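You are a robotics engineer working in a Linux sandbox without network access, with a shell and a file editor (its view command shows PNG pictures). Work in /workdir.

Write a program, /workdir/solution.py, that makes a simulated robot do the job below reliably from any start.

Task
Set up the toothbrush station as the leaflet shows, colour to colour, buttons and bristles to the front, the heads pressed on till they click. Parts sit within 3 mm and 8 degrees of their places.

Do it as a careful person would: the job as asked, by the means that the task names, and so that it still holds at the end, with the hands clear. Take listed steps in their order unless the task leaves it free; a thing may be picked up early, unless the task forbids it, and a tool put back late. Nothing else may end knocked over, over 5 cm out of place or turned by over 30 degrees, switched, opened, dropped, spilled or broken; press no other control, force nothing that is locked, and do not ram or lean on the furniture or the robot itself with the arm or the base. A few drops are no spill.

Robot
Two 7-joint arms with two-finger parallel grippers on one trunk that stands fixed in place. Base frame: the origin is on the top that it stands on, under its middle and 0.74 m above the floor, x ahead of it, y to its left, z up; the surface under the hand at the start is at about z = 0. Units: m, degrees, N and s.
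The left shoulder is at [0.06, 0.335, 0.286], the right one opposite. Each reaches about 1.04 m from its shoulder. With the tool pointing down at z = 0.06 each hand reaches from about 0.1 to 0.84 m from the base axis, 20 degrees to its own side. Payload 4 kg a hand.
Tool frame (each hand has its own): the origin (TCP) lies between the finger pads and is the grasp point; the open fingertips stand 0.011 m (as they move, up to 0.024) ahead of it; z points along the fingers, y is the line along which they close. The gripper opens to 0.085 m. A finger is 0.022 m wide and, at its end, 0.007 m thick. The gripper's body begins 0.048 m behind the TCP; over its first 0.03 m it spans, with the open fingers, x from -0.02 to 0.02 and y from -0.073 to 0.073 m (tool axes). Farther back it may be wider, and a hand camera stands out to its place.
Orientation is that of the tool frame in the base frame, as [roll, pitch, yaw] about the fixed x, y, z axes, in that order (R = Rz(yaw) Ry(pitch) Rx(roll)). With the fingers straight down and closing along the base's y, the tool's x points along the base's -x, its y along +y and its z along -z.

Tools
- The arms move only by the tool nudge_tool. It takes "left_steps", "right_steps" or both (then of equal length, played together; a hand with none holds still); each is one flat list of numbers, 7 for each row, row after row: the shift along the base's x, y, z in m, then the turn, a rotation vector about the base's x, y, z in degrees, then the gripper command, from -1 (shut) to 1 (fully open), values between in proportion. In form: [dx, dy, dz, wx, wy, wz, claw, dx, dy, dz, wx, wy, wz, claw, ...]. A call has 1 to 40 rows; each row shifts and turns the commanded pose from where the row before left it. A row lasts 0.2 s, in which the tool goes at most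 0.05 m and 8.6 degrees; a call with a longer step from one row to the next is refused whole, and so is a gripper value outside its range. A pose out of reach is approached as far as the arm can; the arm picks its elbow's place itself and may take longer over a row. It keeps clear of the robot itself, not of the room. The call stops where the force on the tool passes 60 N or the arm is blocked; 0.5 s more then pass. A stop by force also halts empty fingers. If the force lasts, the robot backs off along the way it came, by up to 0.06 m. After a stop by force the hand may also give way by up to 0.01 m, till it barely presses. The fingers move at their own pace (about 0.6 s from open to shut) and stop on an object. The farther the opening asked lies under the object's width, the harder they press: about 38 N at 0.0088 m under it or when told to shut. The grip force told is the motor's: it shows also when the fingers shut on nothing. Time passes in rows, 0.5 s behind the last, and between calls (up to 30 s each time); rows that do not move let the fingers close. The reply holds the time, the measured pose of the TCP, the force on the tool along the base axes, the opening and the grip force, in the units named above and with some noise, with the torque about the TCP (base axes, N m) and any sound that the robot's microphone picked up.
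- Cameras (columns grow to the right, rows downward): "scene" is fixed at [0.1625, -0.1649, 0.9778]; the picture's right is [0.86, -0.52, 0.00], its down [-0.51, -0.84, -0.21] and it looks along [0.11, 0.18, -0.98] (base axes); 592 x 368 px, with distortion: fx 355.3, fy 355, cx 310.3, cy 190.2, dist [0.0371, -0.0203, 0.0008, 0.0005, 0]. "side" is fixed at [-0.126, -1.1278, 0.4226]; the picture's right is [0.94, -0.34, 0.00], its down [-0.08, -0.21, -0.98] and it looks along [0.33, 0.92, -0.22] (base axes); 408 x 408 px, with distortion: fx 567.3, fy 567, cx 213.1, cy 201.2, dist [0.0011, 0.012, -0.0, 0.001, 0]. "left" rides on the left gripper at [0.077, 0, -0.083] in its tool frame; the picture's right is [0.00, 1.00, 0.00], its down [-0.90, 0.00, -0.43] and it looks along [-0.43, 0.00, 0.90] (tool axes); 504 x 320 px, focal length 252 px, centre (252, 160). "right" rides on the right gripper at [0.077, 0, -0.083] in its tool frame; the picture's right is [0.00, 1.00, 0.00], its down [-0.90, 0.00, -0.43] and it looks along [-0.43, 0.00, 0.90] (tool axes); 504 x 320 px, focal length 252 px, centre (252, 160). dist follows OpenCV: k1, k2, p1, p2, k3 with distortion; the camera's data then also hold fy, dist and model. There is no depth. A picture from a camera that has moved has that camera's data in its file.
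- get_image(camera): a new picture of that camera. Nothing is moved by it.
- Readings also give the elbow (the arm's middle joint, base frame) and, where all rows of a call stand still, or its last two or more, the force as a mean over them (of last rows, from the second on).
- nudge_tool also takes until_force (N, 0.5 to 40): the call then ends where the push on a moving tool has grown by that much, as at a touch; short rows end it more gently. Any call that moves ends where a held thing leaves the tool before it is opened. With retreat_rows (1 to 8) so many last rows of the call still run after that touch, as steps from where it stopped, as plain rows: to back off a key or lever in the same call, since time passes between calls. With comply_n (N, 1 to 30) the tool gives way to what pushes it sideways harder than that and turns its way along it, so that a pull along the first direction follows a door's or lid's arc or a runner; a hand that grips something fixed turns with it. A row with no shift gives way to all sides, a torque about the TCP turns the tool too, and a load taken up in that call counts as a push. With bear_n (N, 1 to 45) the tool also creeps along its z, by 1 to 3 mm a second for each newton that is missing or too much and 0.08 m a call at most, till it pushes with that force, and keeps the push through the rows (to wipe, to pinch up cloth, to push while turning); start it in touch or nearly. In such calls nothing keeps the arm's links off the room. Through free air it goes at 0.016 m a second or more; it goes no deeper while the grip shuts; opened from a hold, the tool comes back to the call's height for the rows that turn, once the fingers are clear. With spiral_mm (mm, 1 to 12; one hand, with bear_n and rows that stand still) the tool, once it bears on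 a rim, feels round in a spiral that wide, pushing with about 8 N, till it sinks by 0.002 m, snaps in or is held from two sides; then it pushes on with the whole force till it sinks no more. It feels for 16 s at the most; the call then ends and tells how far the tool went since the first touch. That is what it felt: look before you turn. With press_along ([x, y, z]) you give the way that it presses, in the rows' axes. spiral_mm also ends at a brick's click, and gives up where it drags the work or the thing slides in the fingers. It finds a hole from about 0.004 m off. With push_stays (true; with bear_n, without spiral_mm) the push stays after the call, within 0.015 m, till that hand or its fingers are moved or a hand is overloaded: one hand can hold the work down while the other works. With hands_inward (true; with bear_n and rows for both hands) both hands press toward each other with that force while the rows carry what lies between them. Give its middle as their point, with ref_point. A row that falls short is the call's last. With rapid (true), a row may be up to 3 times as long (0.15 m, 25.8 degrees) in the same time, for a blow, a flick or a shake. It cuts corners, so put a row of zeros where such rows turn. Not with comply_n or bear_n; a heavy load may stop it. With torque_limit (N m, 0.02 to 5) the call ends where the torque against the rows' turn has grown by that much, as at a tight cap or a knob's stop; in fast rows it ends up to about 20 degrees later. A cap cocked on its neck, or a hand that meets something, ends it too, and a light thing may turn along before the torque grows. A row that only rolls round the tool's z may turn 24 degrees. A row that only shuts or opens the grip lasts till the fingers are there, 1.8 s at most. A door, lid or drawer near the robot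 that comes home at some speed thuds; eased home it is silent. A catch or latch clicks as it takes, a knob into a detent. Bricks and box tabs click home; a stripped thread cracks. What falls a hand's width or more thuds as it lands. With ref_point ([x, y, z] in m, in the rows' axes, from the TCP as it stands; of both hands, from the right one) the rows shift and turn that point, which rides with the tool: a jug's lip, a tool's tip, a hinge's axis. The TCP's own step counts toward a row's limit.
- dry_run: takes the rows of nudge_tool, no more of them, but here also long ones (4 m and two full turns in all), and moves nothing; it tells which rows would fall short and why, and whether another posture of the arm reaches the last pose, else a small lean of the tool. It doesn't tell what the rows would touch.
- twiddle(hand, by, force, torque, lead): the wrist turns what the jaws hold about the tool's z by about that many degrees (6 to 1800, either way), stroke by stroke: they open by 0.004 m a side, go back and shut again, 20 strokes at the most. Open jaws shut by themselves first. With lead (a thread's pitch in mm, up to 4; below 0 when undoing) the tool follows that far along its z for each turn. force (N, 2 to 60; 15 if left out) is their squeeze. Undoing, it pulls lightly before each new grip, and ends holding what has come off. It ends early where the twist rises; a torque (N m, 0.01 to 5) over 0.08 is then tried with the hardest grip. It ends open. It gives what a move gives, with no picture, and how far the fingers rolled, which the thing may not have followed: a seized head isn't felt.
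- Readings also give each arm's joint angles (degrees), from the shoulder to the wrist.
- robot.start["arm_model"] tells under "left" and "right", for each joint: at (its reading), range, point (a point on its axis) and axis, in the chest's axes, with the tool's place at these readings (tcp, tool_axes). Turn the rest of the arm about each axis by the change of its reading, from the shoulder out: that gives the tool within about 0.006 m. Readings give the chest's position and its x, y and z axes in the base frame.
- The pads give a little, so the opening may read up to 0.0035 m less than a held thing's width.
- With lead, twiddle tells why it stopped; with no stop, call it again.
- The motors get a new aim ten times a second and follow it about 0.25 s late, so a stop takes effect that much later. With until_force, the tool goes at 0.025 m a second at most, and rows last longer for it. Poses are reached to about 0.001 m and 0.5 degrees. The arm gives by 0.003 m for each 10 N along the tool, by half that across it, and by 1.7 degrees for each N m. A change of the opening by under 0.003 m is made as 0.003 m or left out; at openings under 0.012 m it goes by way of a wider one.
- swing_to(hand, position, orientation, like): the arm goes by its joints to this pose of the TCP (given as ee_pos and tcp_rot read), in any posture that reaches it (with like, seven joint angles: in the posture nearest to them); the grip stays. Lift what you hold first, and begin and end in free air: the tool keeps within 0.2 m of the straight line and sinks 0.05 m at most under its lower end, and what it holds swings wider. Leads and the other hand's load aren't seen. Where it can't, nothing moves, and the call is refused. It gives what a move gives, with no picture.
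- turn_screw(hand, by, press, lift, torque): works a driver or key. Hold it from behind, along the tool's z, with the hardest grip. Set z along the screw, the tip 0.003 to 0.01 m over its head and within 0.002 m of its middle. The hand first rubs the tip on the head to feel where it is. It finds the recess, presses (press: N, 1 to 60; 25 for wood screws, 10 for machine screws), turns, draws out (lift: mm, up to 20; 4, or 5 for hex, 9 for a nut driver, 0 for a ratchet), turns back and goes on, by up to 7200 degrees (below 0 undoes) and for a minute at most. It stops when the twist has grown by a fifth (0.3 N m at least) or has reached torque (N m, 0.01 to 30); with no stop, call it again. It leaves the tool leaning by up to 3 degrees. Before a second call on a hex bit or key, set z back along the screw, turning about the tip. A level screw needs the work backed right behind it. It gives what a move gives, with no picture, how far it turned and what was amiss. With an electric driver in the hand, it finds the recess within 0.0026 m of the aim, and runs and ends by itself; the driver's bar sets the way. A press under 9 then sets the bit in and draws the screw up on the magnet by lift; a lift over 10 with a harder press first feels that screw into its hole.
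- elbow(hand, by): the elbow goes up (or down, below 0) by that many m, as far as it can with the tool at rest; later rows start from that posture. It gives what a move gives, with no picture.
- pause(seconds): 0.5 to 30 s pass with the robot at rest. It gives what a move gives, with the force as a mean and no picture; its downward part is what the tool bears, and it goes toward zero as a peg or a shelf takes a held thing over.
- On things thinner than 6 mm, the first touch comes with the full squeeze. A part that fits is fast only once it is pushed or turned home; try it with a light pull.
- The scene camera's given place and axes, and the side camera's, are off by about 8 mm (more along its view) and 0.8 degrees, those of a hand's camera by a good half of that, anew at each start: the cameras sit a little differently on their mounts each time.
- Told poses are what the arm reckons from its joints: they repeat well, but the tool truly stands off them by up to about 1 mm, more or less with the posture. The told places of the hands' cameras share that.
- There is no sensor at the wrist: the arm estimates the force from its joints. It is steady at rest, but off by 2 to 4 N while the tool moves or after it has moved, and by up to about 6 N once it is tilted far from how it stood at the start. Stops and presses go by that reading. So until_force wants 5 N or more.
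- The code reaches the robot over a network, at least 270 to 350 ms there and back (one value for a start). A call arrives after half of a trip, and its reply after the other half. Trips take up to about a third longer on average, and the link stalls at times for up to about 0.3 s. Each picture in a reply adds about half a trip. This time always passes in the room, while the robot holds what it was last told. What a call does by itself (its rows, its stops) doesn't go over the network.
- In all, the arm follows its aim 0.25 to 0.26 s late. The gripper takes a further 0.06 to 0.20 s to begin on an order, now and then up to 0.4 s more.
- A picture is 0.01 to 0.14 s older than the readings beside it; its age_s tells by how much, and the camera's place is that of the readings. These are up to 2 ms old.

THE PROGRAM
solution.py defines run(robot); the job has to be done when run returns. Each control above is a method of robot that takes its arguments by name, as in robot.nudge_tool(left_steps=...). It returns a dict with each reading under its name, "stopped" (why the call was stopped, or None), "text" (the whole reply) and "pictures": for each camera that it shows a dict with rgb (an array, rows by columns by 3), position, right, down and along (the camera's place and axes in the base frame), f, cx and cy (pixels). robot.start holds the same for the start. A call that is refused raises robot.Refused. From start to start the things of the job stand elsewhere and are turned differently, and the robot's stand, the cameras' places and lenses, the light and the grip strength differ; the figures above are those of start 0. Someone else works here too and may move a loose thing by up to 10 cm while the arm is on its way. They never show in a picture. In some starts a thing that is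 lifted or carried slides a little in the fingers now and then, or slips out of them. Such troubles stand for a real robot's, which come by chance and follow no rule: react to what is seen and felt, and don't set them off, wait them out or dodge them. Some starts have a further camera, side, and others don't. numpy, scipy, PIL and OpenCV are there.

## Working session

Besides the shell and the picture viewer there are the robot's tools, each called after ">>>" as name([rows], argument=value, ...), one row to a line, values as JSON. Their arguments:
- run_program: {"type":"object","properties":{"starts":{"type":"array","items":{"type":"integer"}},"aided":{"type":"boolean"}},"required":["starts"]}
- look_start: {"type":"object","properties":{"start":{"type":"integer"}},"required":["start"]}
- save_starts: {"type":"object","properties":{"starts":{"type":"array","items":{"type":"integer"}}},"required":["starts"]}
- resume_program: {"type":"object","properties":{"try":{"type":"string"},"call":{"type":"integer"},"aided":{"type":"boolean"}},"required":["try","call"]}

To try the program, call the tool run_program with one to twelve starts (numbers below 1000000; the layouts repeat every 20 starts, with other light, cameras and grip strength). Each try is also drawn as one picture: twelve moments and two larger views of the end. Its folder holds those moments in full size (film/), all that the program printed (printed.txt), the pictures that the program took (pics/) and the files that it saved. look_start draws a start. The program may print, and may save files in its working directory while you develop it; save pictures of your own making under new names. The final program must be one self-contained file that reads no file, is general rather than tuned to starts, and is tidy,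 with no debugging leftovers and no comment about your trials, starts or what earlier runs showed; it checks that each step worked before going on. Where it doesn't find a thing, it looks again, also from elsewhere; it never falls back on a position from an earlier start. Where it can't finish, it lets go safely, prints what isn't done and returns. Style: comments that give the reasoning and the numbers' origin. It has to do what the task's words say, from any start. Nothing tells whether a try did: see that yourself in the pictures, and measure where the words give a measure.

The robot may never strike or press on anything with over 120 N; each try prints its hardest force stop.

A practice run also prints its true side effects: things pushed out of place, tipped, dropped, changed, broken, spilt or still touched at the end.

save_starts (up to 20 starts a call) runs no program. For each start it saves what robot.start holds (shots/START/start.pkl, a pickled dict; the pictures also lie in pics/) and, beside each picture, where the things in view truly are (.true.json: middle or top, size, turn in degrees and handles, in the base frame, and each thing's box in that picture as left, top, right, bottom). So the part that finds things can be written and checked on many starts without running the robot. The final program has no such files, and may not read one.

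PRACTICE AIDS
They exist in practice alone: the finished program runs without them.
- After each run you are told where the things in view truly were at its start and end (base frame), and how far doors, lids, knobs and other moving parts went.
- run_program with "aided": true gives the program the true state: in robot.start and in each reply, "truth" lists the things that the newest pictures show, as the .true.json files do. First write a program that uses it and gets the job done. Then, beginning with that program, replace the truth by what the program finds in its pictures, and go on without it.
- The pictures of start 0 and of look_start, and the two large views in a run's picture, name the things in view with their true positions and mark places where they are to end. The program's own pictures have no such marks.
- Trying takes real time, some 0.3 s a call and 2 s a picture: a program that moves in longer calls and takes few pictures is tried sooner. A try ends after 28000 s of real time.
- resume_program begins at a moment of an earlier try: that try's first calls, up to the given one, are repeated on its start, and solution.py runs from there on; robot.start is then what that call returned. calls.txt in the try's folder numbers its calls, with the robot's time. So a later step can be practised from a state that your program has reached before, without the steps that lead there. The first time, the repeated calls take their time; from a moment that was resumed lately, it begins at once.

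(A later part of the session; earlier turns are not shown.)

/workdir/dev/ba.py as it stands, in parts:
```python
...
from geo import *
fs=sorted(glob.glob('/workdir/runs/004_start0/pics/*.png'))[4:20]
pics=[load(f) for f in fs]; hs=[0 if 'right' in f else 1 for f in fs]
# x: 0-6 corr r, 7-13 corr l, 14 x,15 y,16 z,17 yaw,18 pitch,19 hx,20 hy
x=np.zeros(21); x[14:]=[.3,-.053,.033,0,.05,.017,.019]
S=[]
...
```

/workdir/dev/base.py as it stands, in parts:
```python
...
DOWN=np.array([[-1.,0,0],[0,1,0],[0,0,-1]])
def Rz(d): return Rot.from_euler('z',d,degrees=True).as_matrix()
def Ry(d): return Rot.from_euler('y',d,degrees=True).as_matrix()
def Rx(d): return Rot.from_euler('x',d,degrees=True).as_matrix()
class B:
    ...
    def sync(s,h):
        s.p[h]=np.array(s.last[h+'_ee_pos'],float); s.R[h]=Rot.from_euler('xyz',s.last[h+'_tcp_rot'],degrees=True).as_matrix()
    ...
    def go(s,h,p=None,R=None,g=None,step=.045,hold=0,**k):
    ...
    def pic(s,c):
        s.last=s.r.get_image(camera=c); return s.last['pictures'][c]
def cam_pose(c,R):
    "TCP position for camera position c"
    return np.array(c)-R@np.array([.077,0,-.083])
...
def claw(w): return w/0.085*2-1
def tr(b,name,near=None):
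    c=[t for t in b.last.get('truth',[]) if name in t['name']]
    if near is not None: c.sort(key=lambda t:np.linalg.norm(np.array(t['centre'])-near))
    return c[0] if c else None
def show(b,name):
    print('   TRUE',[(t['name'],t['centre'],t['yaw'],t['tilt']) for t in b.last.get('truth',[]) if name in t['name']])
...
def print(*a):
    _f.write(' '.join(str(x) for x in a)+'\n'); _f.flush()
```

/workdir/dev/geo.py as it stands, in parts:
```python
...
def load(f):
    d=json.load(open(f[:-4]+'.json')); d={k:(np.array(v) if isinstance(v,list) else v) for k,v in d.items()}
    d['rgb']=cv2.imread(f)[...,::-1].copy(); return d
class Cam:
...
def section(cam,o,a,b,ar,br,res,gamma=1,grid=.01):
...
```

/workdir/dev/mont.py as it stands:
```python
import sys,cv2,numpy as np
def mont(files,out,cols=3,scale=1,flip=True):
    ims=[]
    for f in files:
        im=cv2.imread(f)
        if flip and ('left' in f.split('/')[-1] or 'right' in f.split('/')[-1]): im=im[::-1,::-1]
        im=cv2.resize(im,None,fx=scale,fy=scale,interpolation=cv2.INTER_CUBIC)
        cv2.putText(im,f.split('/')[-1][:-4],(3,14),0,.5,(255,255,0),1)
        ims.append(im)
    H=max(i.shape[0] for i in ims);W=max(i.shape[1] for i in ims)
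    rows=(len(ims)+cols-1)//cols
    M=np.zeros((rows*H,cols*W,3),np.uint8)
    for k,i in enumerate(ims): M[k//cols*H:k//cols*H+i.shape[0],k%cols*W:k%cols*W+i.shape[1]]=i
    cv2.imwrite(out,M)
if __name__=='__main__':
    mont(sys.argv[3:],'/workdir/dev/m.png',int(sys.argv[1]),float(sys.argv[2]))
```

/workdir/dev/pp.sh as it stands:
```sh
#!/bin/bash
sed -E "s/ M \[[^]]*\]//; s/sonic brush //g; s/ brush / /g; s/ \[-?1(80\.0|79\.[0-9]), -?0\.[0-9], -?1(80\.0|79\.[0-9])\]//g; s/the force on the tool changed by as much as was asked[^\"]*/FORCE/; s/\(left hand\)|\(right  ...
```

```bash
cd /workdir; sed -i 's#\$1/printed.txt#$(ls $1/log.txt $1/*/log.txt 2>/dev/null | head -1)#' dev/pp.sh; ls runs/008_start4; for s in 4 9 13 15 16 32; do echo == $s; dev/pp.sh runs/008_start$s 200 | python3 -c "
import sys,re,numpy as np
last=None
for l in sys.stdin:
    if re.search('SLIP|MOVED|SNAP|SKIP|thud|left the tool',l): print(l.strip()[:170])
    m=re.match(r'\s+HAND (.*?) \[(.*?)\] (\S+) (\S+) op (\S+)',l)
    if m:
        v=np.array(m[2].split(),float)
        if last and last[0]==m[1] and (np.abs(v-last[1]).max()>1.8 or abs(float(m[4])-last[2])>2) : print('  slide?',m[1],last[1],last[2],'->',v,m[3],m[4],m[5])
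        last=(m[1],v,float(m[4]))
"; done; dev/pp.sh runs/008_start15 200 | grep -A9 -B6 -m1 SLIP
```

```text
calls.txt
film
film.png
log.txt
pics
printed.txt
solution.py
== 4
  slide? pink r [ -34.2   82.5 -213.4] 0.0 -> [ -34.    82.2 -397.1] -39.0 0 0.0
SLIP at lift pink r
  slide? pink r [ -34.    82.2 -397.1] 0.0 -> [ -34.2   82.2 -241.4] -39.0 0 0.0
  slide? pink r [ -34.2   82.2 -241.4] 0.0 -> [ -34.4   82.5 -426. ] -39.0 0 0.0
SLIP at lift pink r
  slide? pink r [ -34.4   82.5 -426. ] 0.0 -> [ -34.3   82.5 -241.8] -39.0 0 0.0
  slide? pink r [ -34.3   82.5 -241.8] 0.0 -> [ -33.7   82.2 -426.1] -39.0 0 0.0
SLIP at lift pink r
  slide? orange r [ -34.    81.8 -241.9] 0.0 -> [ -34.2   81.9 -417.3] -56.0 0 0.0
SLIP at lift orange r
  slide? orange r [ -34.2   81.9 -417.3] 0.0 -> [ -34.4   82.5 -242.1] -56.0 0 0.0
  slide? orange r [ -34.4   82.5 -242.1] 0.0 -> [ -33.9   82.5 -417. ] -56.0 0 0.0
SLIP at lift orange r
  slide? orange r [ -33.9   82.5 -417. ] 0.0 -> [ -34.3   82.1 -242.1] -56.0 0 0.0
  slide? orange r [ -34.3   82.1 -242.1] 0.0 -> [ -34.    81.9 -418. ] -56.0 0 0.0
SLIP at lift orange r
  slide? blue r [ -34.3   81.9 -242.3] 0.0 -> [ -34.3   82.7 -417.7] -51.0 0 0.0
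SLIP at lift blue r
  slide? blue r [ -34.3   82.7 -417.7] 0.0 -> [ -34.2   82.4 -242.4] -51.0 0 0.0
  slide? blue r [ -34.2   82.4 -242.4] 0.0 -> [ -34.5   82.4 -418.2] -51.0 0 0.0
SLIP at lift blue r
  slide? blue r [ -34.5   82.4 -418.2] 0.0 -> [ -34.3   82.2 -242.1] -51.0 0 0.0
  slide? blue r [ -34.3   82.2 -242.1] 0.0 -> [ -34.1   82.8 -417.9] -51.0 0 0.0
SLIP at lift blue r
== 9
  slide? pink r [  -1.1    0.3 -110.8] 0.0 -> [   0.6    1.3 -270.8] -159.0 0 0.0
SLIP at lift pink r
  slide? pink r [   0.6    1.3 -270.8] 0.0 -> [  -1.7    2.2 -106.6] -159.0 0 0.0
  slide? pink r [  -1.7    2.2 -106.6] 0.0 -> [  -1.7    1.6 -224.8] -159.0 0 0.0
SLIP at lift pink r
  slide? pink r [  -1.7    1.6 -224.8] 0.0 -> [  -2.     1.5 -108.8] -159.0 0 0.0
  slide? pink r [  -2.     1.5 -108.8] 0.0 -> [   0.6   16.8 -236.4] -159.0 0 0.0
SLIP at lift pink r
  slide? orange r [  0.5  -0.6 -21.1] 1.0 -> [  0.2   0.  -19. ] -24.0 1 0.0176
SNAP 30
SNAP 40
== 13
  slide? blue r [  0.4   0.4 -22.3] 0.0 -> [  0.4   0.3 -18.8] -68.0 0 0.0175
SNAP 30
SNAP 40
SNAP 22
== 15
  slide? pink r [-4.000e-01  1.000e-01 -1.294e+02] 0.0 -> [ 2.000e-01 -1.000e-01 -3.047e+02] 43.0 0 0.0
SLIP at lift pink r
  slide? pink r [ 2.000e-01 -1.000e-01 -3.047e+02] 0.0 -> [   0.    -0.6 -129.4] 43.0 0 0.0
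  slide? pink r [   0.    -0.6 -129.4] 0.0 -> [ 1.000e-01 -1.000e+00 -3.046e+02] 43.0 0 0.0
SLIP at lift pink r
  slide? pink r [ 1.000e-01 -1.000e+00 -3.046e+02] 0.0 -> [  -0.7   -0.6 -130.1] 43.0 0 0.0
  slide? pink r [  -0.7   -0.6 -130.1] 0.0 -> [-3.000e-01 -8.000e-01 -3.051e+02] 43.0 0 0.0
SLIP at lift pink r
  slide? orange r [   0.    -0.6 -129.6] 0.0 -> [-1.000e-01 -9.000e-01 -3.051e+02] -105.0 0 0.0
SLIP at lift orange r
  slide? orange r [-1.000e-01 -9.000e-01 -3.051e+02] 0.0 -> [   0.2   -0.7 -130. ] -105.0 0 0.0
  slide? orange r [   0.2   -0.7 -130. ] 0.0 -> [   0.    -0.7 -305.1] -105.0 0 0.0
SLIP at lift orange r
  slide? orange r [   0.    -0.7 -305.1] 0.0 -> [   0.2   -0.4 -129.8] -105.0 0 0.0
  slide? orange r [   0.2   -0.4 -129.8] 0.0 -> [-1.000e-01 -8.000e-01 -3.049e+02] -105.0 0 0.0
SLIP at lift orange r
  slide? blue r [  -0.2   -0.7 -188.7] 0.0 -> [ 1.000e-01 -1.000e+00 -3.729e+02] 117.0 0 0.0
SLIP at lift blue r
  slide? blue r [ 1.000e-01 -1.000e+00 -3.729e+02] 0.0 -> [-1.000e-01 -9.000e-01 -1.885e+02] 117.0 0 0.0
  slide? blue r [-1.000e-01 -9.000e-01 -1.885e+02] 0.0 -> [   0.4   -1.1 -372.9] 117.0 0 0.0
SLIP at lift blue r
  slide? blue r [   0.4   -1.1 -372.9] 0.0 -> [ 1.000e-01 -1.300e+00 -1.885e+02] 117.0 0 0.0
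  slide? blue r [ 1.000e-01 -1.300e+00 -1.885e+02] 0.0 -> [ 2.000e-01 -4.000e-01 -3.729e+02] 117.0 0 0.0
SLIP at lift blue r
== 16
  slide? pink r [ -0.8   0.3 -79.1] 0.0 -> [  -0.7    1.  -254.5] 76.0 0 0.0
SLIP at lift pink r
  slide? pink r [  -0.7    1.  -254.5] 0.0 -> [ -0.7   1.2 -78.6] 76.0 0 0.0
  slide? pink r [ -0.7   1.2 -78.6] 0.0 -> [  -0.3    0.5 -254.3] 76.0 0 0.0
SLIP at lift pink r
  slide? pink r [  -0.3    0.5 -254.3] 0.0 -> [ -0.8   0.3 -79.2] 76.0 0 0.0
  slide? pink r [ -0.8   0.3 -79.2] 0.0 -> [  -1.     0.6 -253.9] 76.0 0 0.0
SLIP at lift pink r
  slide? orange r [   0.9    4.3 -179.7] 0.0 -> [  -0.7    4.8 -191.1] -74.0 0 0.0
SLIP at lift orange r
  slide? orange r [  -0.7    4.8 -191.1] 0.0 -> [ -0.9  -1.8 -83.4] -74.0 0 0.0
  slide? orange r [ -0.9  -1.8 -83.4] 0.0 -> [  -0.8   -1.9 -258.9] -74.0 0 0.0
SLIP at lift orange r
  slide? orange r [  -0.8   -1.9 -258.9] 0.0 -> [ -0.9  -1.5 -83.8] -74.0 0 0.0
  slide? orange r [ -0.9  -1.5 -83.8] 0.0 -> [  -1.4   -1.7 -259.4] -74.0 0 0.0
SLIP at lift orange r
  slide? blue r [ -1.1  -1.6 -84.2] 0.0 -> [  -1.2   -1.4 -259. ] -19.0 0 0.0
SLIP at lift blue r
  slide? blue r [  -1.2   -1.4 -259. ] 0.0 -> [ -1.4  -2.1 -84.1] -19.0 0 0.0
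  slide? blue r [ -1.4  -2.1 -84.1] 0.0 -> [  -0.9   -2.1 -259.2] -19.0 0 0.0
SLIP at lift blue r
  slide? blue r [  -0.9   -2.1 -259.2] 0.0 -> [ -1.4  -1.7 -83.9] -19.0 0 0.0
  slide? blue r [ -1.4  -1.7 -83.9] 0.0 -> [  -0.8   -2.2 -259.6] -19.0 0 0.0
SLIP at lift blue r
== 32
SNAP 15
SNAP 22
  slide? head [ -2.3  -0.4 -11. ] 2.0 -> [ -2.2  -0.6 -13.6] -95.0 1 0.012
SNAP 30
left -> [0.221 0.277 0.095] got [0.2215, 0.2768, 0.1433] F [0.6, -1.1, 0.8] op 0.0359 0.0 t 66.6 ['left hand out of reach, approached as far as the arm can: row 2 (row 2: joint 4 at its end (1 is at t
left -> [0.221 0.277 0.035] got [0.2215, 0.2769, 0.1434] F [0.6, -1.0, 0.9] op 0.0359 0.1 t 67.8 ['left hand out of reach, approached as far as the arm can: row 1 (row 1: joint 4 at its end (1 is at t
left -> [0.221 0.277 0.035] got [0.2214, 0.2769, 0.1434] F [0.6, -1.1, 0.8] op 0.0 36.9 t 69.4 
   HAND pink r [-4.000e-01  1.000e-01 -1.294e+02] 43.0 0 op 0.0 36.9
left -> [0.221 0.277 0.21 ] got [0.2208, 0.2771, 0.3187] F [-0.1, -1.7, 0.0] op 0.0 36.9 t 71.5 
   HAND pink r [ 2.000e-01 -1.000e-01 -3.047e+02] 43.0 0 op 0.0 36.9
SLIP at lift pink r
left -> [0.221 0.277 0.21 ] got [0.2208, 0.2771, 0.3186] F [-0.1, -1.7, 0.0] op 0.0348 0.0 t 73.8 
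   TRUE [('pink ring', [0.221, 0.277, 0.014], 43.0, 0)]
left -> [0.221 0.277 0.22 ] got [0.2216, 0.2769, 0.3288] F [1.4, -0.6, -0.1] op 0.0348 0.1 t 75.6 
left -> [0.221 0.277 0.22 ] got [0.2216, 0.2769, 0.3288] F [1.4, -0.6, -0.1] op 0.0348 0.0 t 76.6 
left -> [0.221 0.277 0.095] got [0.2213, 0.2773, 0.2031] F [0.2, -1.3, 1.8] op 0.0348 0.0 t 78.1 
left -> [0.221 0.277 0.035] got [0.2211, 0.2776, 0.1434] F [1.0, -0.8, 0.5] op 0.0348 0.0 t 80.6 
left -> [0.221 0.277 0.035] got [0.221, 0.2776, 0.1434] F [0.8, -0.8, 0.7] op 0.0 37.5 t 82.1 
   HAND pink r [   0.    -0.6 -129.4] 43.0 0 op 0.0 37.5
left -> [0.221 0.277 0.21 ] got [0.2209, 0.278, 0.3186] F [1.0, -0.5, 0.2] op 0.0 37.2 t 84.2 
```

```bash
cd /workdir; cat > dev/e6.py <<'E'
def run(robot):
    b=B(robot); b.pic('scene')
    S=np.array(tr(b,'station')['centre']); S[2]=0
    Z=lambda p,z: np.array([p[0],p[1],z])
    b.go('left',[.33,.3,.3],DOWN); b.go('right',[.33,-.3,.3],DOWN)
    for h,s in(('right',1),('left',-1)):
        for yaw,z in((15,.12),(-50,.2),(-125,.2),(-195,.12)):
            b.go(h,Z(S,.2)); b.go(h,None,Rz(s*yaw)@DOWN); b.go(h,Z(S,z),hold=2); b.pic(h)
        b.go(h,Z(S,.28)); b.go(h,[.33,-s*.28,.3],Rz(-s*100)@DOWN); b.go(h,None,DOWN)
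    def side(h,s,p,d):
        # camera on top, level, looking along s*y
        R=Rx(s*115.5)@Rz(-s*90)@DOWN
        return cam_pose(np.array(p)-[0,s*d,0],R),R
    def view(h,o,s,p,d,z,turns):
        b.go(o,None,Rz(-s*90)@DOWN); q,R=side(o,s,p,d); b.go(o,q-[0,s*.1,0],Rx(s*60)@Rz(-s*90)@DOWN); b.go(o,q-[0,s*.03,0],R); 
        b.go(h,Z(p,z))
        b.go(o,q,R)
        for t in turns:
            b.go(h,None,Rz(t)@DOWN,hold=2); b.pic(o)
        b.pic(h); b.go(o,q-[0,s*.1,0]); b.go(h,None,DOWN); b.go(o,[.33,-s*.3,.3],Rz(-s*90)@DOWN); b.go(o,None,DOWN)
    p=tr(b,'blue brush h')['centre']
    b.go('left',Z(p,.22),g=claw(.045)); b.go('left',Z(p,.148)); b.go('left',g=-1); b.go('left',Z(p,.42)); show(b,'blue brush h')
    view('left','right',1,[.42,.05,.365],.19,.42,(0,90))
    b.go('left',Z(p,.25)); b.go('left',Z(p,.149)); b.go('left',g=claw(.045)); b.go('left',Z(p,.3)); b.go('left',[.33,.3,.3],g=1)
    p=S+[.0655,-.165,0]
    b.go('right',Z(p,.2),g=claw(.03)); b.go('right',Z(p,.093)); b.go('right',g=-1); b.go('right',Z(p,.42)); show(b,'head')
    view('right','left',-1,[.42,-.1,.365],.175,.42,(0,-90))
    b.go('right',Z(p,.2)); b.go('right',Z(p,.094)); b.go('right',g=claw(.045)); b.go('right',Z(p,.25))
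    p=tr(b,'timer')['centre']
    b.go('right',Z(p,.2),g=claw(.05)); b.go('right',Z(p,.102)); b.go('right',g=-1); b.go('right',Z(p,.25)); b.go('right',[.42,-.1,.42]); show(b,'timer')
    view('right','left',-1,[.42,-.1,.365],.175,.42,(0,-90))
    b.go('right',Z(p,.25)); b.go('right',Z(p,.103)); b.go('right',g=1); b.go('right',Z(p,.25))
    # heads and post in place
    R=Rz(-100)@Ry(-20)@DOWN; b.go('right',[.40,-.1,.2],R); b.go('right',[.385,-.185,.115],R); b.pic('right');  b.go('right',[.35,-.1,.25],R)
    b.go('right',[.3,-.1,.25],Rz(-180)@Ry(-15)@DOWN); b.go('right',[.25,-.03,.2]); b.pic('right')
    b.go('right',[.22,-.1,.2],Rz(-230)@Ry(-10)@DOWN); b.pic('right')
    b.go('right',[.25,.1,.2],Rz(-130)@Ry(-10)@DOWN); b.pic('right')
E
cat dev/base.py dev/e6.py > solution.py
cat > dev/e7.py <<'E'
def run(robot):
    b=B(robot); b.pic('scene')
    S=np.array(tr(b,'station')['centre']); S[2]=0
    Z=lambda p,z: np.array([p[0],p[1],z])
    b.go('left',[.33,.3,.3],DOWN); b.go('right',[.33,-.3,.3],DOWN)
    def probe(h,name,tgt,z0,z1,offs,F=6):
        b.go(h,Z(tgt,z0),hold=2); t=np.array(tr(b,name,b.p[h])['centre']); print('HELD',name,t-b.last[h+'_ee_pos'])
        for o in offs:
            q=tgt+np.array([o[0],o[1],0])*1e-3
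            b.go(h,Z(q,z0),hold=1); L=b.go(h,Z(q,z1),until_force=F); t=tr(b,name,b.p[h]); print('PROBE',name,o,L[h+'_ee_pos'][2],t['centre'],t['tilt'],tr(b,'blue brush h')['tilt'])
            b.go(h,Z(b.p[h],z0))
    offs=[(0,0),(1,0),(2,0),(3,0),(-1,0),(-2,0),(-3,0),(0,1),(0,2),(0,3),(0,-1),(0,-2),(0,-3)]
    p=tr(b,'blue brush h')['centre']; s=S+[0,.068,0]
    b.go('left',Z(p,.22),g=claw(.045)); b.go('left',Z(p,.135)); b.go('left',g=-1); b.go('left',Z(p,.175)); b.go('left',Z(s,.175))
    probe('left','blue brush h',s,.163,.151,offs)
    b.go('left',Z(s+[.003,.002,0],.161)); L=b.go('left',hold=2,bear_n=10,spiral_mm=5); b.sync('left'); print('SPIRAL',L['text'].split('chest')[0][-300:],tr(b,'blue brush h'))
    b.go('left',Z(b.p['left'],.165)); b.go('left',Z(s,.165)); b.go('left',Z(s,.13),until_force=6); b.go('left',g=claw(.04)); b.go('left',Z(s,.22))
    s=Z(tr(b,'blue brush h')['centre'],0)
    p=tr(b,'blue brush r')['centre']
    b.go('left',Z(p,.22),g=claw(.035)); b.go('left',Z(p,.0345)); b.go('left',g=-1); b.go('left',Z(p,.21)); b.go('left',Z(s,.21))
    probe('left','blue brush r',s,.197,.183,offs)
    b.go('left',Z(s,.197)); b.go('left',Z(s,.16),until_force=6); b.go('left',g=claw(.03)); b.go('left',Z(s,.25)); b.go('left',[.33,.3,.3])
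    s=Z(tr(b,'blue brush h')['centre'],0)
    p=S+[.0655,-.165,0]
    b.go('right',Z(p,.2),g=claw(.03)); b.go('right',Z(p,.078)); b.go('right',g=-1); b.go('right',Z(p,.25)); b.go('right',Z(s,.25))
    probe('right','head',s,.241,.229,offs)
    b.go('right',Z(s,.241)); b.go('right',Z(s,.2),until_force=6); show(b,'head'); b.go('right',Z(b.p['right'],.2),until_force=40); show(b,'head'); b.go('right',Z(b.p['right'],.2),until_force=15); show(b,'head'); b.go('right',g=claw(.03)); b.go('right',Z(s,.28));show(b,'head')
    p=tr(b,'timer')['centre']; s=S+[0,-.083,0]
    b.go('right',Z(p,.28),g=claw(.05)); b.go('right',Z(p,.08)); b.go('right',g=-1); b.go('right',Z(p,.12)); b.go('right',Z(s,.12))
    probe('right','timer',s,.108,.096,offs)
    b.go('right',Z(s+[.003,.002,0],.106)); L=b.go('right',hold=2,bear_n=10,spiral_mm=5); b.sync('right'); print('SPIRAL',tr(b,'timer'))
    b.go('right',g=claw(.04)); b.go('right',Z(s,.25)); show(b,'timer')
E
```

```text
(no output)
```

>>> run_program(starts=[13], aided=true)

```text
start 13: the program ran to its end; ended at 235 s after 120 calls; force stops 0; side effects: none; picture: runs/009_start13/film.png
truly, at the start (base frame, m): blue brush handle middle [0.42, 0.09, 0.084], turned -90.0 degrees; blue brush ring middle [0.263, 0.071, 0.014], turned -68.0 degrees; orange brush handle middle [0.42, 0.22, 0.084], turned -90.0 degrees; orange brush ring middle [0.23, 0.013, 0.014], turned 49.0 degrees; pink brush handle middle [0.42, 0.155, 0.084], turned -90.0 degrees; pink brush ring middle [0.296, 0.226, 0.014], turned -125.0 degrees; sand timer middle [0.257, -0.105, 0.047], turned 148.0 degrees; sonic brush head middle [0.412, -0.235, 0.044], turned -90.0 degrees; sonic brush head middle [0.412, -0.295, 0.044], turned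 -90.0 degrees; sonic brush head middle [0.412, -0.355, 0.044], turned -90.0 degrees; toothbrush leaflet middle [0.645, -0.096, 0.133], turned -91.0 degrees; toothbrush station middle [0.35, -0.07, 0.021], turned -90.0 degrees; green work board middle [0.36, -0.07, 0.012], turned -90.0 degrees
truly, at the end (base frame, m): blue brush handle middle [0.42, 0.09, 0.084], turned -90.0 degrees; blue brush ring middle [0.263, 0.071, 0.014], turned -67.0 degrees; orange brush handle middle [0.42, 0.22, 0.084], turned -90.0 degrees; orange brush ring middle [0.23, 0.013, 0.014], turned 49.0 degrees; pink brush handle middle [0.42, 0.155, 0.084], turned -90.0 degrees; pink brush ring middle [0.296, 0.226, 0.014], turned -125.0 degrees; sand timer middle [0.257, -0.105, 0.047], turned 148.0 degrees; sonic brush head middle [0.413, -0.235, 0.044], turned -90.0 degrees; sonic brush head middle [0.412, -0.295, 0.044], turned -90.0 degrees; sonic brush head middle [0.412, -0.355, 0.044], turned -90.0 degrees; toothbrush station middle [0.35, -0.07, 0.021], turned -90.0 degrees; green work board middle [0.36, -0.07, 0.012], turned -90.0 degrees
```

```bash
cd /workdir; cat dev/base.py dev/e7.py > solution.py; dev/pp.sh runs/009_start13 300 | grep -E "TRUE|stopped|reach|heard"; python3 dev/mont.py 4 1 $(ls runs/009_start13/pics/*.png | grep -E "left|right" | tail -n +11)
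```

```text
   TRUE [('blue handle', [0.421, 0.091, 0.355], -90.0, 0)]
   TRUE [('head', [0.413, -0.235, 0.372], -90.0, 1)]
left -> [ 0.42   -0.0031  0.3312] got [0.4188, 0.067, 0.3316] [-179.4, -59.7, -90.7] F [-2.2, -2.1, 4.1] op 0.0852 0.1 t 135.6 ['the left upper arm leant on something, up to 21 N', 'stopped in row 1 : the arm was blocked (upper arm on something outside); the commanded pose is now the measured one']
left -> [ 0.42   -0.0331  0.3312] got [0.418, 0.0633, 0.3329] [-178.2, -60.1, -91.9] F [-1.9, -0.9, 4.9] op 0.0852 0.0 t 138.4 ['the left upper arm leant on something, up to 43 N', 'stopped in row 2 : the arm was blocked (upper arm on something outside); the commanded pose is now the measured one']
   TRUE [('sand timer', [0.42, -0.1, 0.364], 148.0, 1)]
left -> [ 0.42   -0.0031  0.3312] got [0.4209, 0.0675, 0.3302] [-179.5, -59.9, -90.2] F [-1.4, 0.4, 5.9] op 0.0852 0.1 t 186.8 ['the left upper arm leant on something, up to 23 N', 'stopped in row 1 : the arm was blocked (upper arm on something outside); the commanded pose is now the measured one']
left -> [ 0.42   -0.0331  0.3312] got [0.4195, 0.0633, 0.3312] [-178.4, -60.2, -91.4] F [-2.2, -2.0, 4.5] op 0.0852 0.1 t 188.9 ['the left upper arm leant on something, up to 40 N', 'stopped in row 2 : the arm was blocked (upper arm on something outside); the commanded pose is now the measured one']
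```

>>> run_program(starts=[13], aided=true)

```text
start 13: the program ran to its end; ended at 280 s after 205 calls; force stops 0; side effects: none; picture: runs/010_start13/film.png
truly, at the start (base frame, m): blue brush handle middle [0.42, 0.09, 0.084], turned -90.0 degrees; blue brush ring middle [0.263, 0.071, 0.014], turned -68.0 degrees; orange brush handle middle [0.42, 0.22, 0.084], turned -90.0 degrees; orange brush ring middle [0.23, 0.013, 0.014], turned 49.0 degrees; pink brush handle middle [0.42, 0.155, 0.084], turned -90.0 degrees; pink brush ring middle [0.296, 0.226, 0.014], turned -125.0 degrees; sand timer middle [0.257, -0.105, 0.047], turned 148.0 degrees; sonic brush head middle [0.412, -0.235, 0.044], turned -90.0 degrees; sonic brush head middle [0.412, -0.295, 0.044], turned -90.0 degrees; sonic brush head middle [0.412, -0.355, 0.044], turned -90.0 degrees; toothbrush leaflet middle [0.645, -0.096, 0.133], turned -91.0 degrees; toothbrush station middle [0.35, -0.07, 0.021], turned -90.0 degrees; green work board middle [0.36, -0.07, 0.012], turned -90.0 degrees
truly, at the end (base frame, m): blue brush handle middle [0.35, -0.002, 0.092], turned -90.0 degrees; blue brush ring middle [0.35, -0.002, 0.147], turned -67.0 degrees; orange brush handle middle [0.42, 0.22, 0.084], turned -90.0 degrees; orange brush ring middle [0.23, 0.013, 0.014], turned 49.0 degrees; pink brush handle middle [0.42, 0.155, 0.084], turned -90.0 degrees; pink brush ring middle [0.296, 0.226, 0.014], turned -125.0 degrees; sand timer middle [0.35, -0.153, 0.055], turned 146.0 degrees; sonic brush head middle [0.348, -0.002, 0.187], turned -90.0 degrees; sonic brush head middle [0.412, -0.295, 0.044], turned -90.0 degrees; sonic brush head middle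 [0.412, -0.355, 0.044], turned -90.0 degrees; toothbrush station middle [0.35, -0.07, 0.021], turned -90.0 degrees; green work board middle [0.36, -0.07, 0.012], turned -90.0 degrees; toothbrush leaflet middle [0.645, -0.096, 0.133], turned -91.0 degrees
```

View /workdir/dev/m.png

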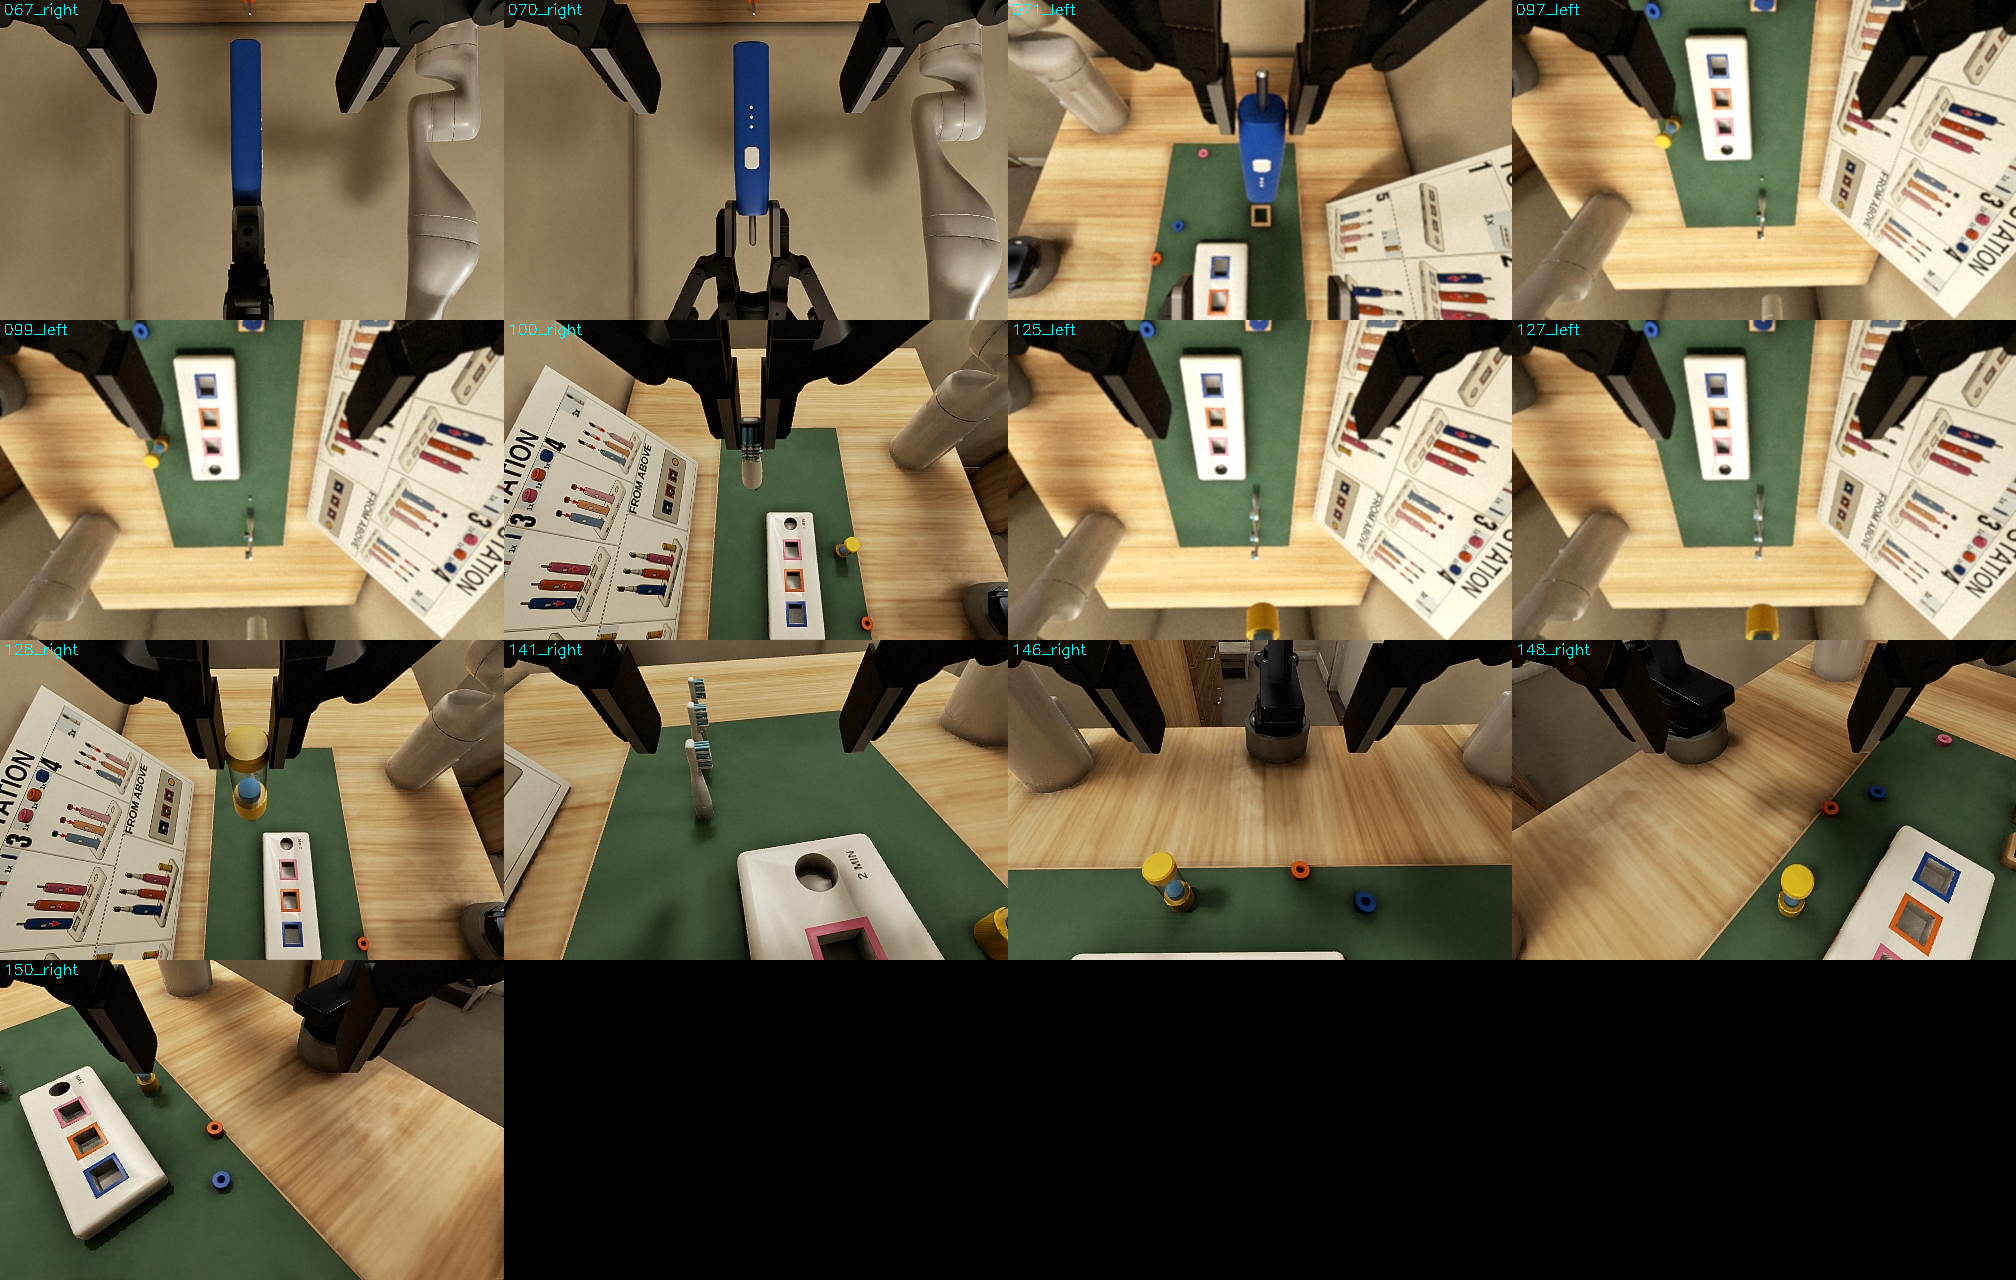

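```bash
cd /workdir; dev/pp.sh runs/010_start13 300 | grep -E "HELD|PROBE|SPIRAL|snap|spiral|TRUE|felt" | sed 's/PROBE //; s/blue //' | cut -c1-330 | awk '{printf "%s | ", $0} NR%2==0{print ""}'; echo; grep -n "left_elbow\|leant" runs/009_start13/calls.txt | head -3; sed -n 60,66p runs/009_start13/calls.txt | cut -c1-200
```

```text
HELD h [-0.0006  0.0004 -0.0517] | h (0, 0) 0.1516 [0.35, -0.002, 0.1] 0 0 | 
h (1, 0) 0.1506 [0.351, -0.002, 0.099] 0 0 | h (2, 0) 0.1597 [0.353, -0.003, 0.108] 0 0 | 
h (3, 0) 0.1596 [0.352, -0.002, 0.108] 0 0 | h (-1, 0) 0.1585 [0.349, -0.001, 0.107] 0 0 | 
h (-2, 0) 0.1598 [0.347, -0.002, 0.108] 0 0 | h (-3, 0) 0.1594 [0.347, -0.002, 0.108] 0 0 | 
h (0, 1) 0.1511 [0.349, -0.001, 0.1] 0 0 | h (0, 2) 0.1594 [0.349, 0.001, 0.108] 0 0 | 
h (0, 3) 0.1595 [0.35, 0.0, 0.108] 0 0 | h (0, -1) 0.1499 [0.349, -0.003, 0.099] 0 0 | 
h (0, -2) 0.1505 [0.349, -0.003, 0.099] 0 0 | h (0, -3) 0.1594 [0.35, -0.006, 0.108] 0 0 | 
SPIRAL  -0.27, -0.03] | HELD r [-0.0002  0.     -0.0211] | 
r (0, 0) 0.1832 [0.35, -0.003, 0.163] 0 0 | r (1, 0) 0.1832 [0.351, -0.002, 0.162] 0 1 | 
r (2, 0) 0.1831 [0.352, -0.002, 0.162] 0 1 | r (3, 0) 0.1857 [0.353, -0.002, 0.165] 0 1 | 
r (-1, 0) 0.1892 [0.35, -0.003, 0.168] 0 0 | r (-2, 0) 0.183 [0.349, -0.002, 0.162] 0 0 | 
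r (-3, 0) 0.1827 [0.347, -0.001, 0.164] 0 1 | r (0, 1) 0.1833 [0.35, -0.001, 0.165] 0 0 | 
r (0, 2) 0.1834 [0.351, 0.0, 0.165] 0 1 | r (0, 3) 0.1828 [0.35, 0.001, 0.164] 0 1 | 
r (0, -1) 0.1827 [0.35, -0.003, 0.164] 0 0 | r (0, -2) 0.1828 [0.35, -0.004, 0.164] 0 1 | 
r (0, -3) 0.1826 [0.35, -0.005, 0.164] 0 1 | HELD head [-0.0021 -0.0001 -0.0348] | 
head (0, 0) 0.232 [0.348, -0.002, 0.197] 0 0 | head (1, 0) 0.2321 [0.349, -0.002, 0.197] 0 0 | 
head (2, 0) 0.2319 [0.349, -0.002, 0.197] 0 1 | head (3, 0) 0.2319 [0.35, -0.001, 0.197] 0 1 | 
head (-1, 0) 0.2318 [0.347, -0.002, 0.197] 0 0 | head (-2, 0) 0.2319 [0.345, -0.002, 0.197] 0 1 | 
head (-3, 0) 0.2319 [0.345, -0.002, 0.197] 0 1 | head (0, 1) 0.2319 [0.348, -0.001, 0.197] 0 1 | 
head (0, 2) 0.2317 [0.348, 0.0, 0.197] 0 1 | head (0, 3) 0.2337 [0.348, 0.001, 0.197] 0 1 | 
head (0, -1) 0.2333 [0.348, -0.002, 0.197] 0 0 | head (0, -2) 0.2335 [0.348, -0.004, 0.197] 0 1 | 
head (0, -3) 0.2335 [0.347, -0.005, 0.197] 0 1 |    TRUE [('head', [0.347, -0.002, 0.196], -90.0, 0)] | 
right -> [ 0.3497 -0.0017  0.2   ] got [0.3521, 0.0011, 0.2231] F [-0.3, -1.7, 1.8] op 0.0108 41.5 t 207.8 ['heard: snap', "stopped in row 1 : FORCE"] |    TRUE [('head', [0.35, 0.001, 0.187], -90.0, 0)] | 
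   TRUE [('head', [0.35, 0.001, 0.187], -90.0, 0)] |    TRUE [('head', [0.347, -0.002, 0.187], -90.0, 1)] | 
HELD timer [ 0.      0.0001 -0.0331] | timer (0, 0) 0.0958 [0.35, -0.153, 0.063] 0 0 | 
timer (1, 0) 0.1023 [0.351, -0.154, 0.069] 1 0 | timer (2, 0) 0.1032 [0.352, -0.153, 0.07] 1 0 | 
timer (3, 0) 0.1041 [0.353, -0.152, 0.071] 1 0 | timer (-1, 0) 0.0967 [0.349, -0.153, 0.064] 0 0 | 
timer (-2, 0) 0.1037 [0.347, -0.153, 0.071] 1 0 | timer (-3, 0) 0.1038 [0.347, -0.153, 0.071] 1 0 | 
timer (0, 1) 0.1024 [0.35, -0.153, 0.07] 1 0 | timer (0, 2) 0.1038 [0.349, -0.15, 0.071] 1 0 | 
timer (0, 3) 0.1041 [0.35, -0.15, 0.071] 1 0 | timer (0, -1) 0.0958 [0.35, -0.153, 0.063] 1 0 | 
timer (0, -2) 0.096 [0.35, -0.154, 0.063] 1 0 | timer (0, -3) 0.0954 [0.35, -0.155, 0.063] 1 0 | 
SPIRAL {'name': 'sand timer', 'centre': [0.353, -0.153, 0.056], 'size': [0.024, 0.024, 0.076], 'yaw': 147.0, 'tilt': 5, 'foot_top_z': [0.017, 0.095]} |    TRUE [('sand timer', [0.35, -0.153, 0.055], 146.0, 0)] | 

60 110.4 s nudge_tool
61 111.8 s nudge_tool
62 113.2 s nudge_tool
63 114.8 s nudge_tool
64 117.6 s nudge_tool
65 119.4 s nudge_tool
66 120.8 s nudge_tool
```

```bash
cd /workdir; sed -e "s#runs/004_start0/pics/\*.png'))\[4:20\]#runs/009_start13/pics/*.png'))[5:13]#; s#\[.3,-.053,.033#[.35,-.054,.033#; s#corr0#corr13#" dev/ba.py | sed '/^o=\[ortho/d; /^cv2.imwrite/d; s/^mk(\[i for i in A if i not in(6,13,23,24)\]).*/x0[16]=.033;x0[18]=.052;z=mk([i for i in A if i not in(6,13,16,18,23,24)]); np.save("dev\/corr13.npy",z)/' > dev/ba13.py; python3 dev/ba13.py | tail -10
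python3 - <<'E'
import sys; sys.path.insert(0,'/workdir/dev')
from geo import *
x=np.load('/workdir/dev/corr13.npy'); cr=x[:6]
P='/workdir/runs/009_start13/pics/'
o=[section(Cam(load(P+f),cr),[.42,.05,.42-.139],[1,0,0],[0,0,-1],(-.025,.025),(-.16,.01),.0002,.7,.01) for f in('067_right.png','070_right.png')]
o.append(section(Cam(load(P+'141_right.png'),cr),[.4155,-.235,.009],[1,0,0],[0,0,-1],(-.025,.025),(-.08,.005),.0001,.7,.005))
c0=np.array([.78,-1.16,5.15,1.64,4.43,-4.11])*1e-3
o.append(section(Cam(load('/workdir/runs/003_start0/pics/024_right.png'),c0),[.3655,-.235,.009],[0,1,0],[0,0,-1],(-.015,.015),(-.08,.005),.0001,.7,.005))
o.append(section(Cam(load('/workdir/runs/004_start0/pics/020_right.png'),c0),[.247,-.215,.009],[.866,-.5,0],[0,0,-1],(-.02,.02),(-.08,.005),.0001,.7,.005))
o=[np.pad(a,((0,852-a.shape[0]),(0,0),(0,0))) for a in o]
cv2.imwrite('/workdir/dev/m.png',np.hstack(o)[...,::-1])
E
```

```text
009_right.png 105 [-0.03  0.22] 0.23
014_right.png 107 [-0.03 -0.18] 0.12
019_right.png 108 [-0.06  0.18] 0.14
024_right.png 107 [ 0.18 -0.23] 0.28
/033_left.png 89 [-0.16 -0.02] 0.28
/038_left.png 89 [ 0.03 -0.09] 0.25
/043_left.png 85 [ 0.03 -0.21] 0.25
/048_left.png 98 [0.12 0.12] 0.32
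0.205 25.1 [  13.71    0.06    1.03   -5.26  -90.54  190.      0.     16.06    3.98    3.33   -3.83  -90.79  192.79    0.    352.85  -54.53   33.   -207.15   52.     16.4    18.39  140.42 -321.86    0.
    0.  ]
```

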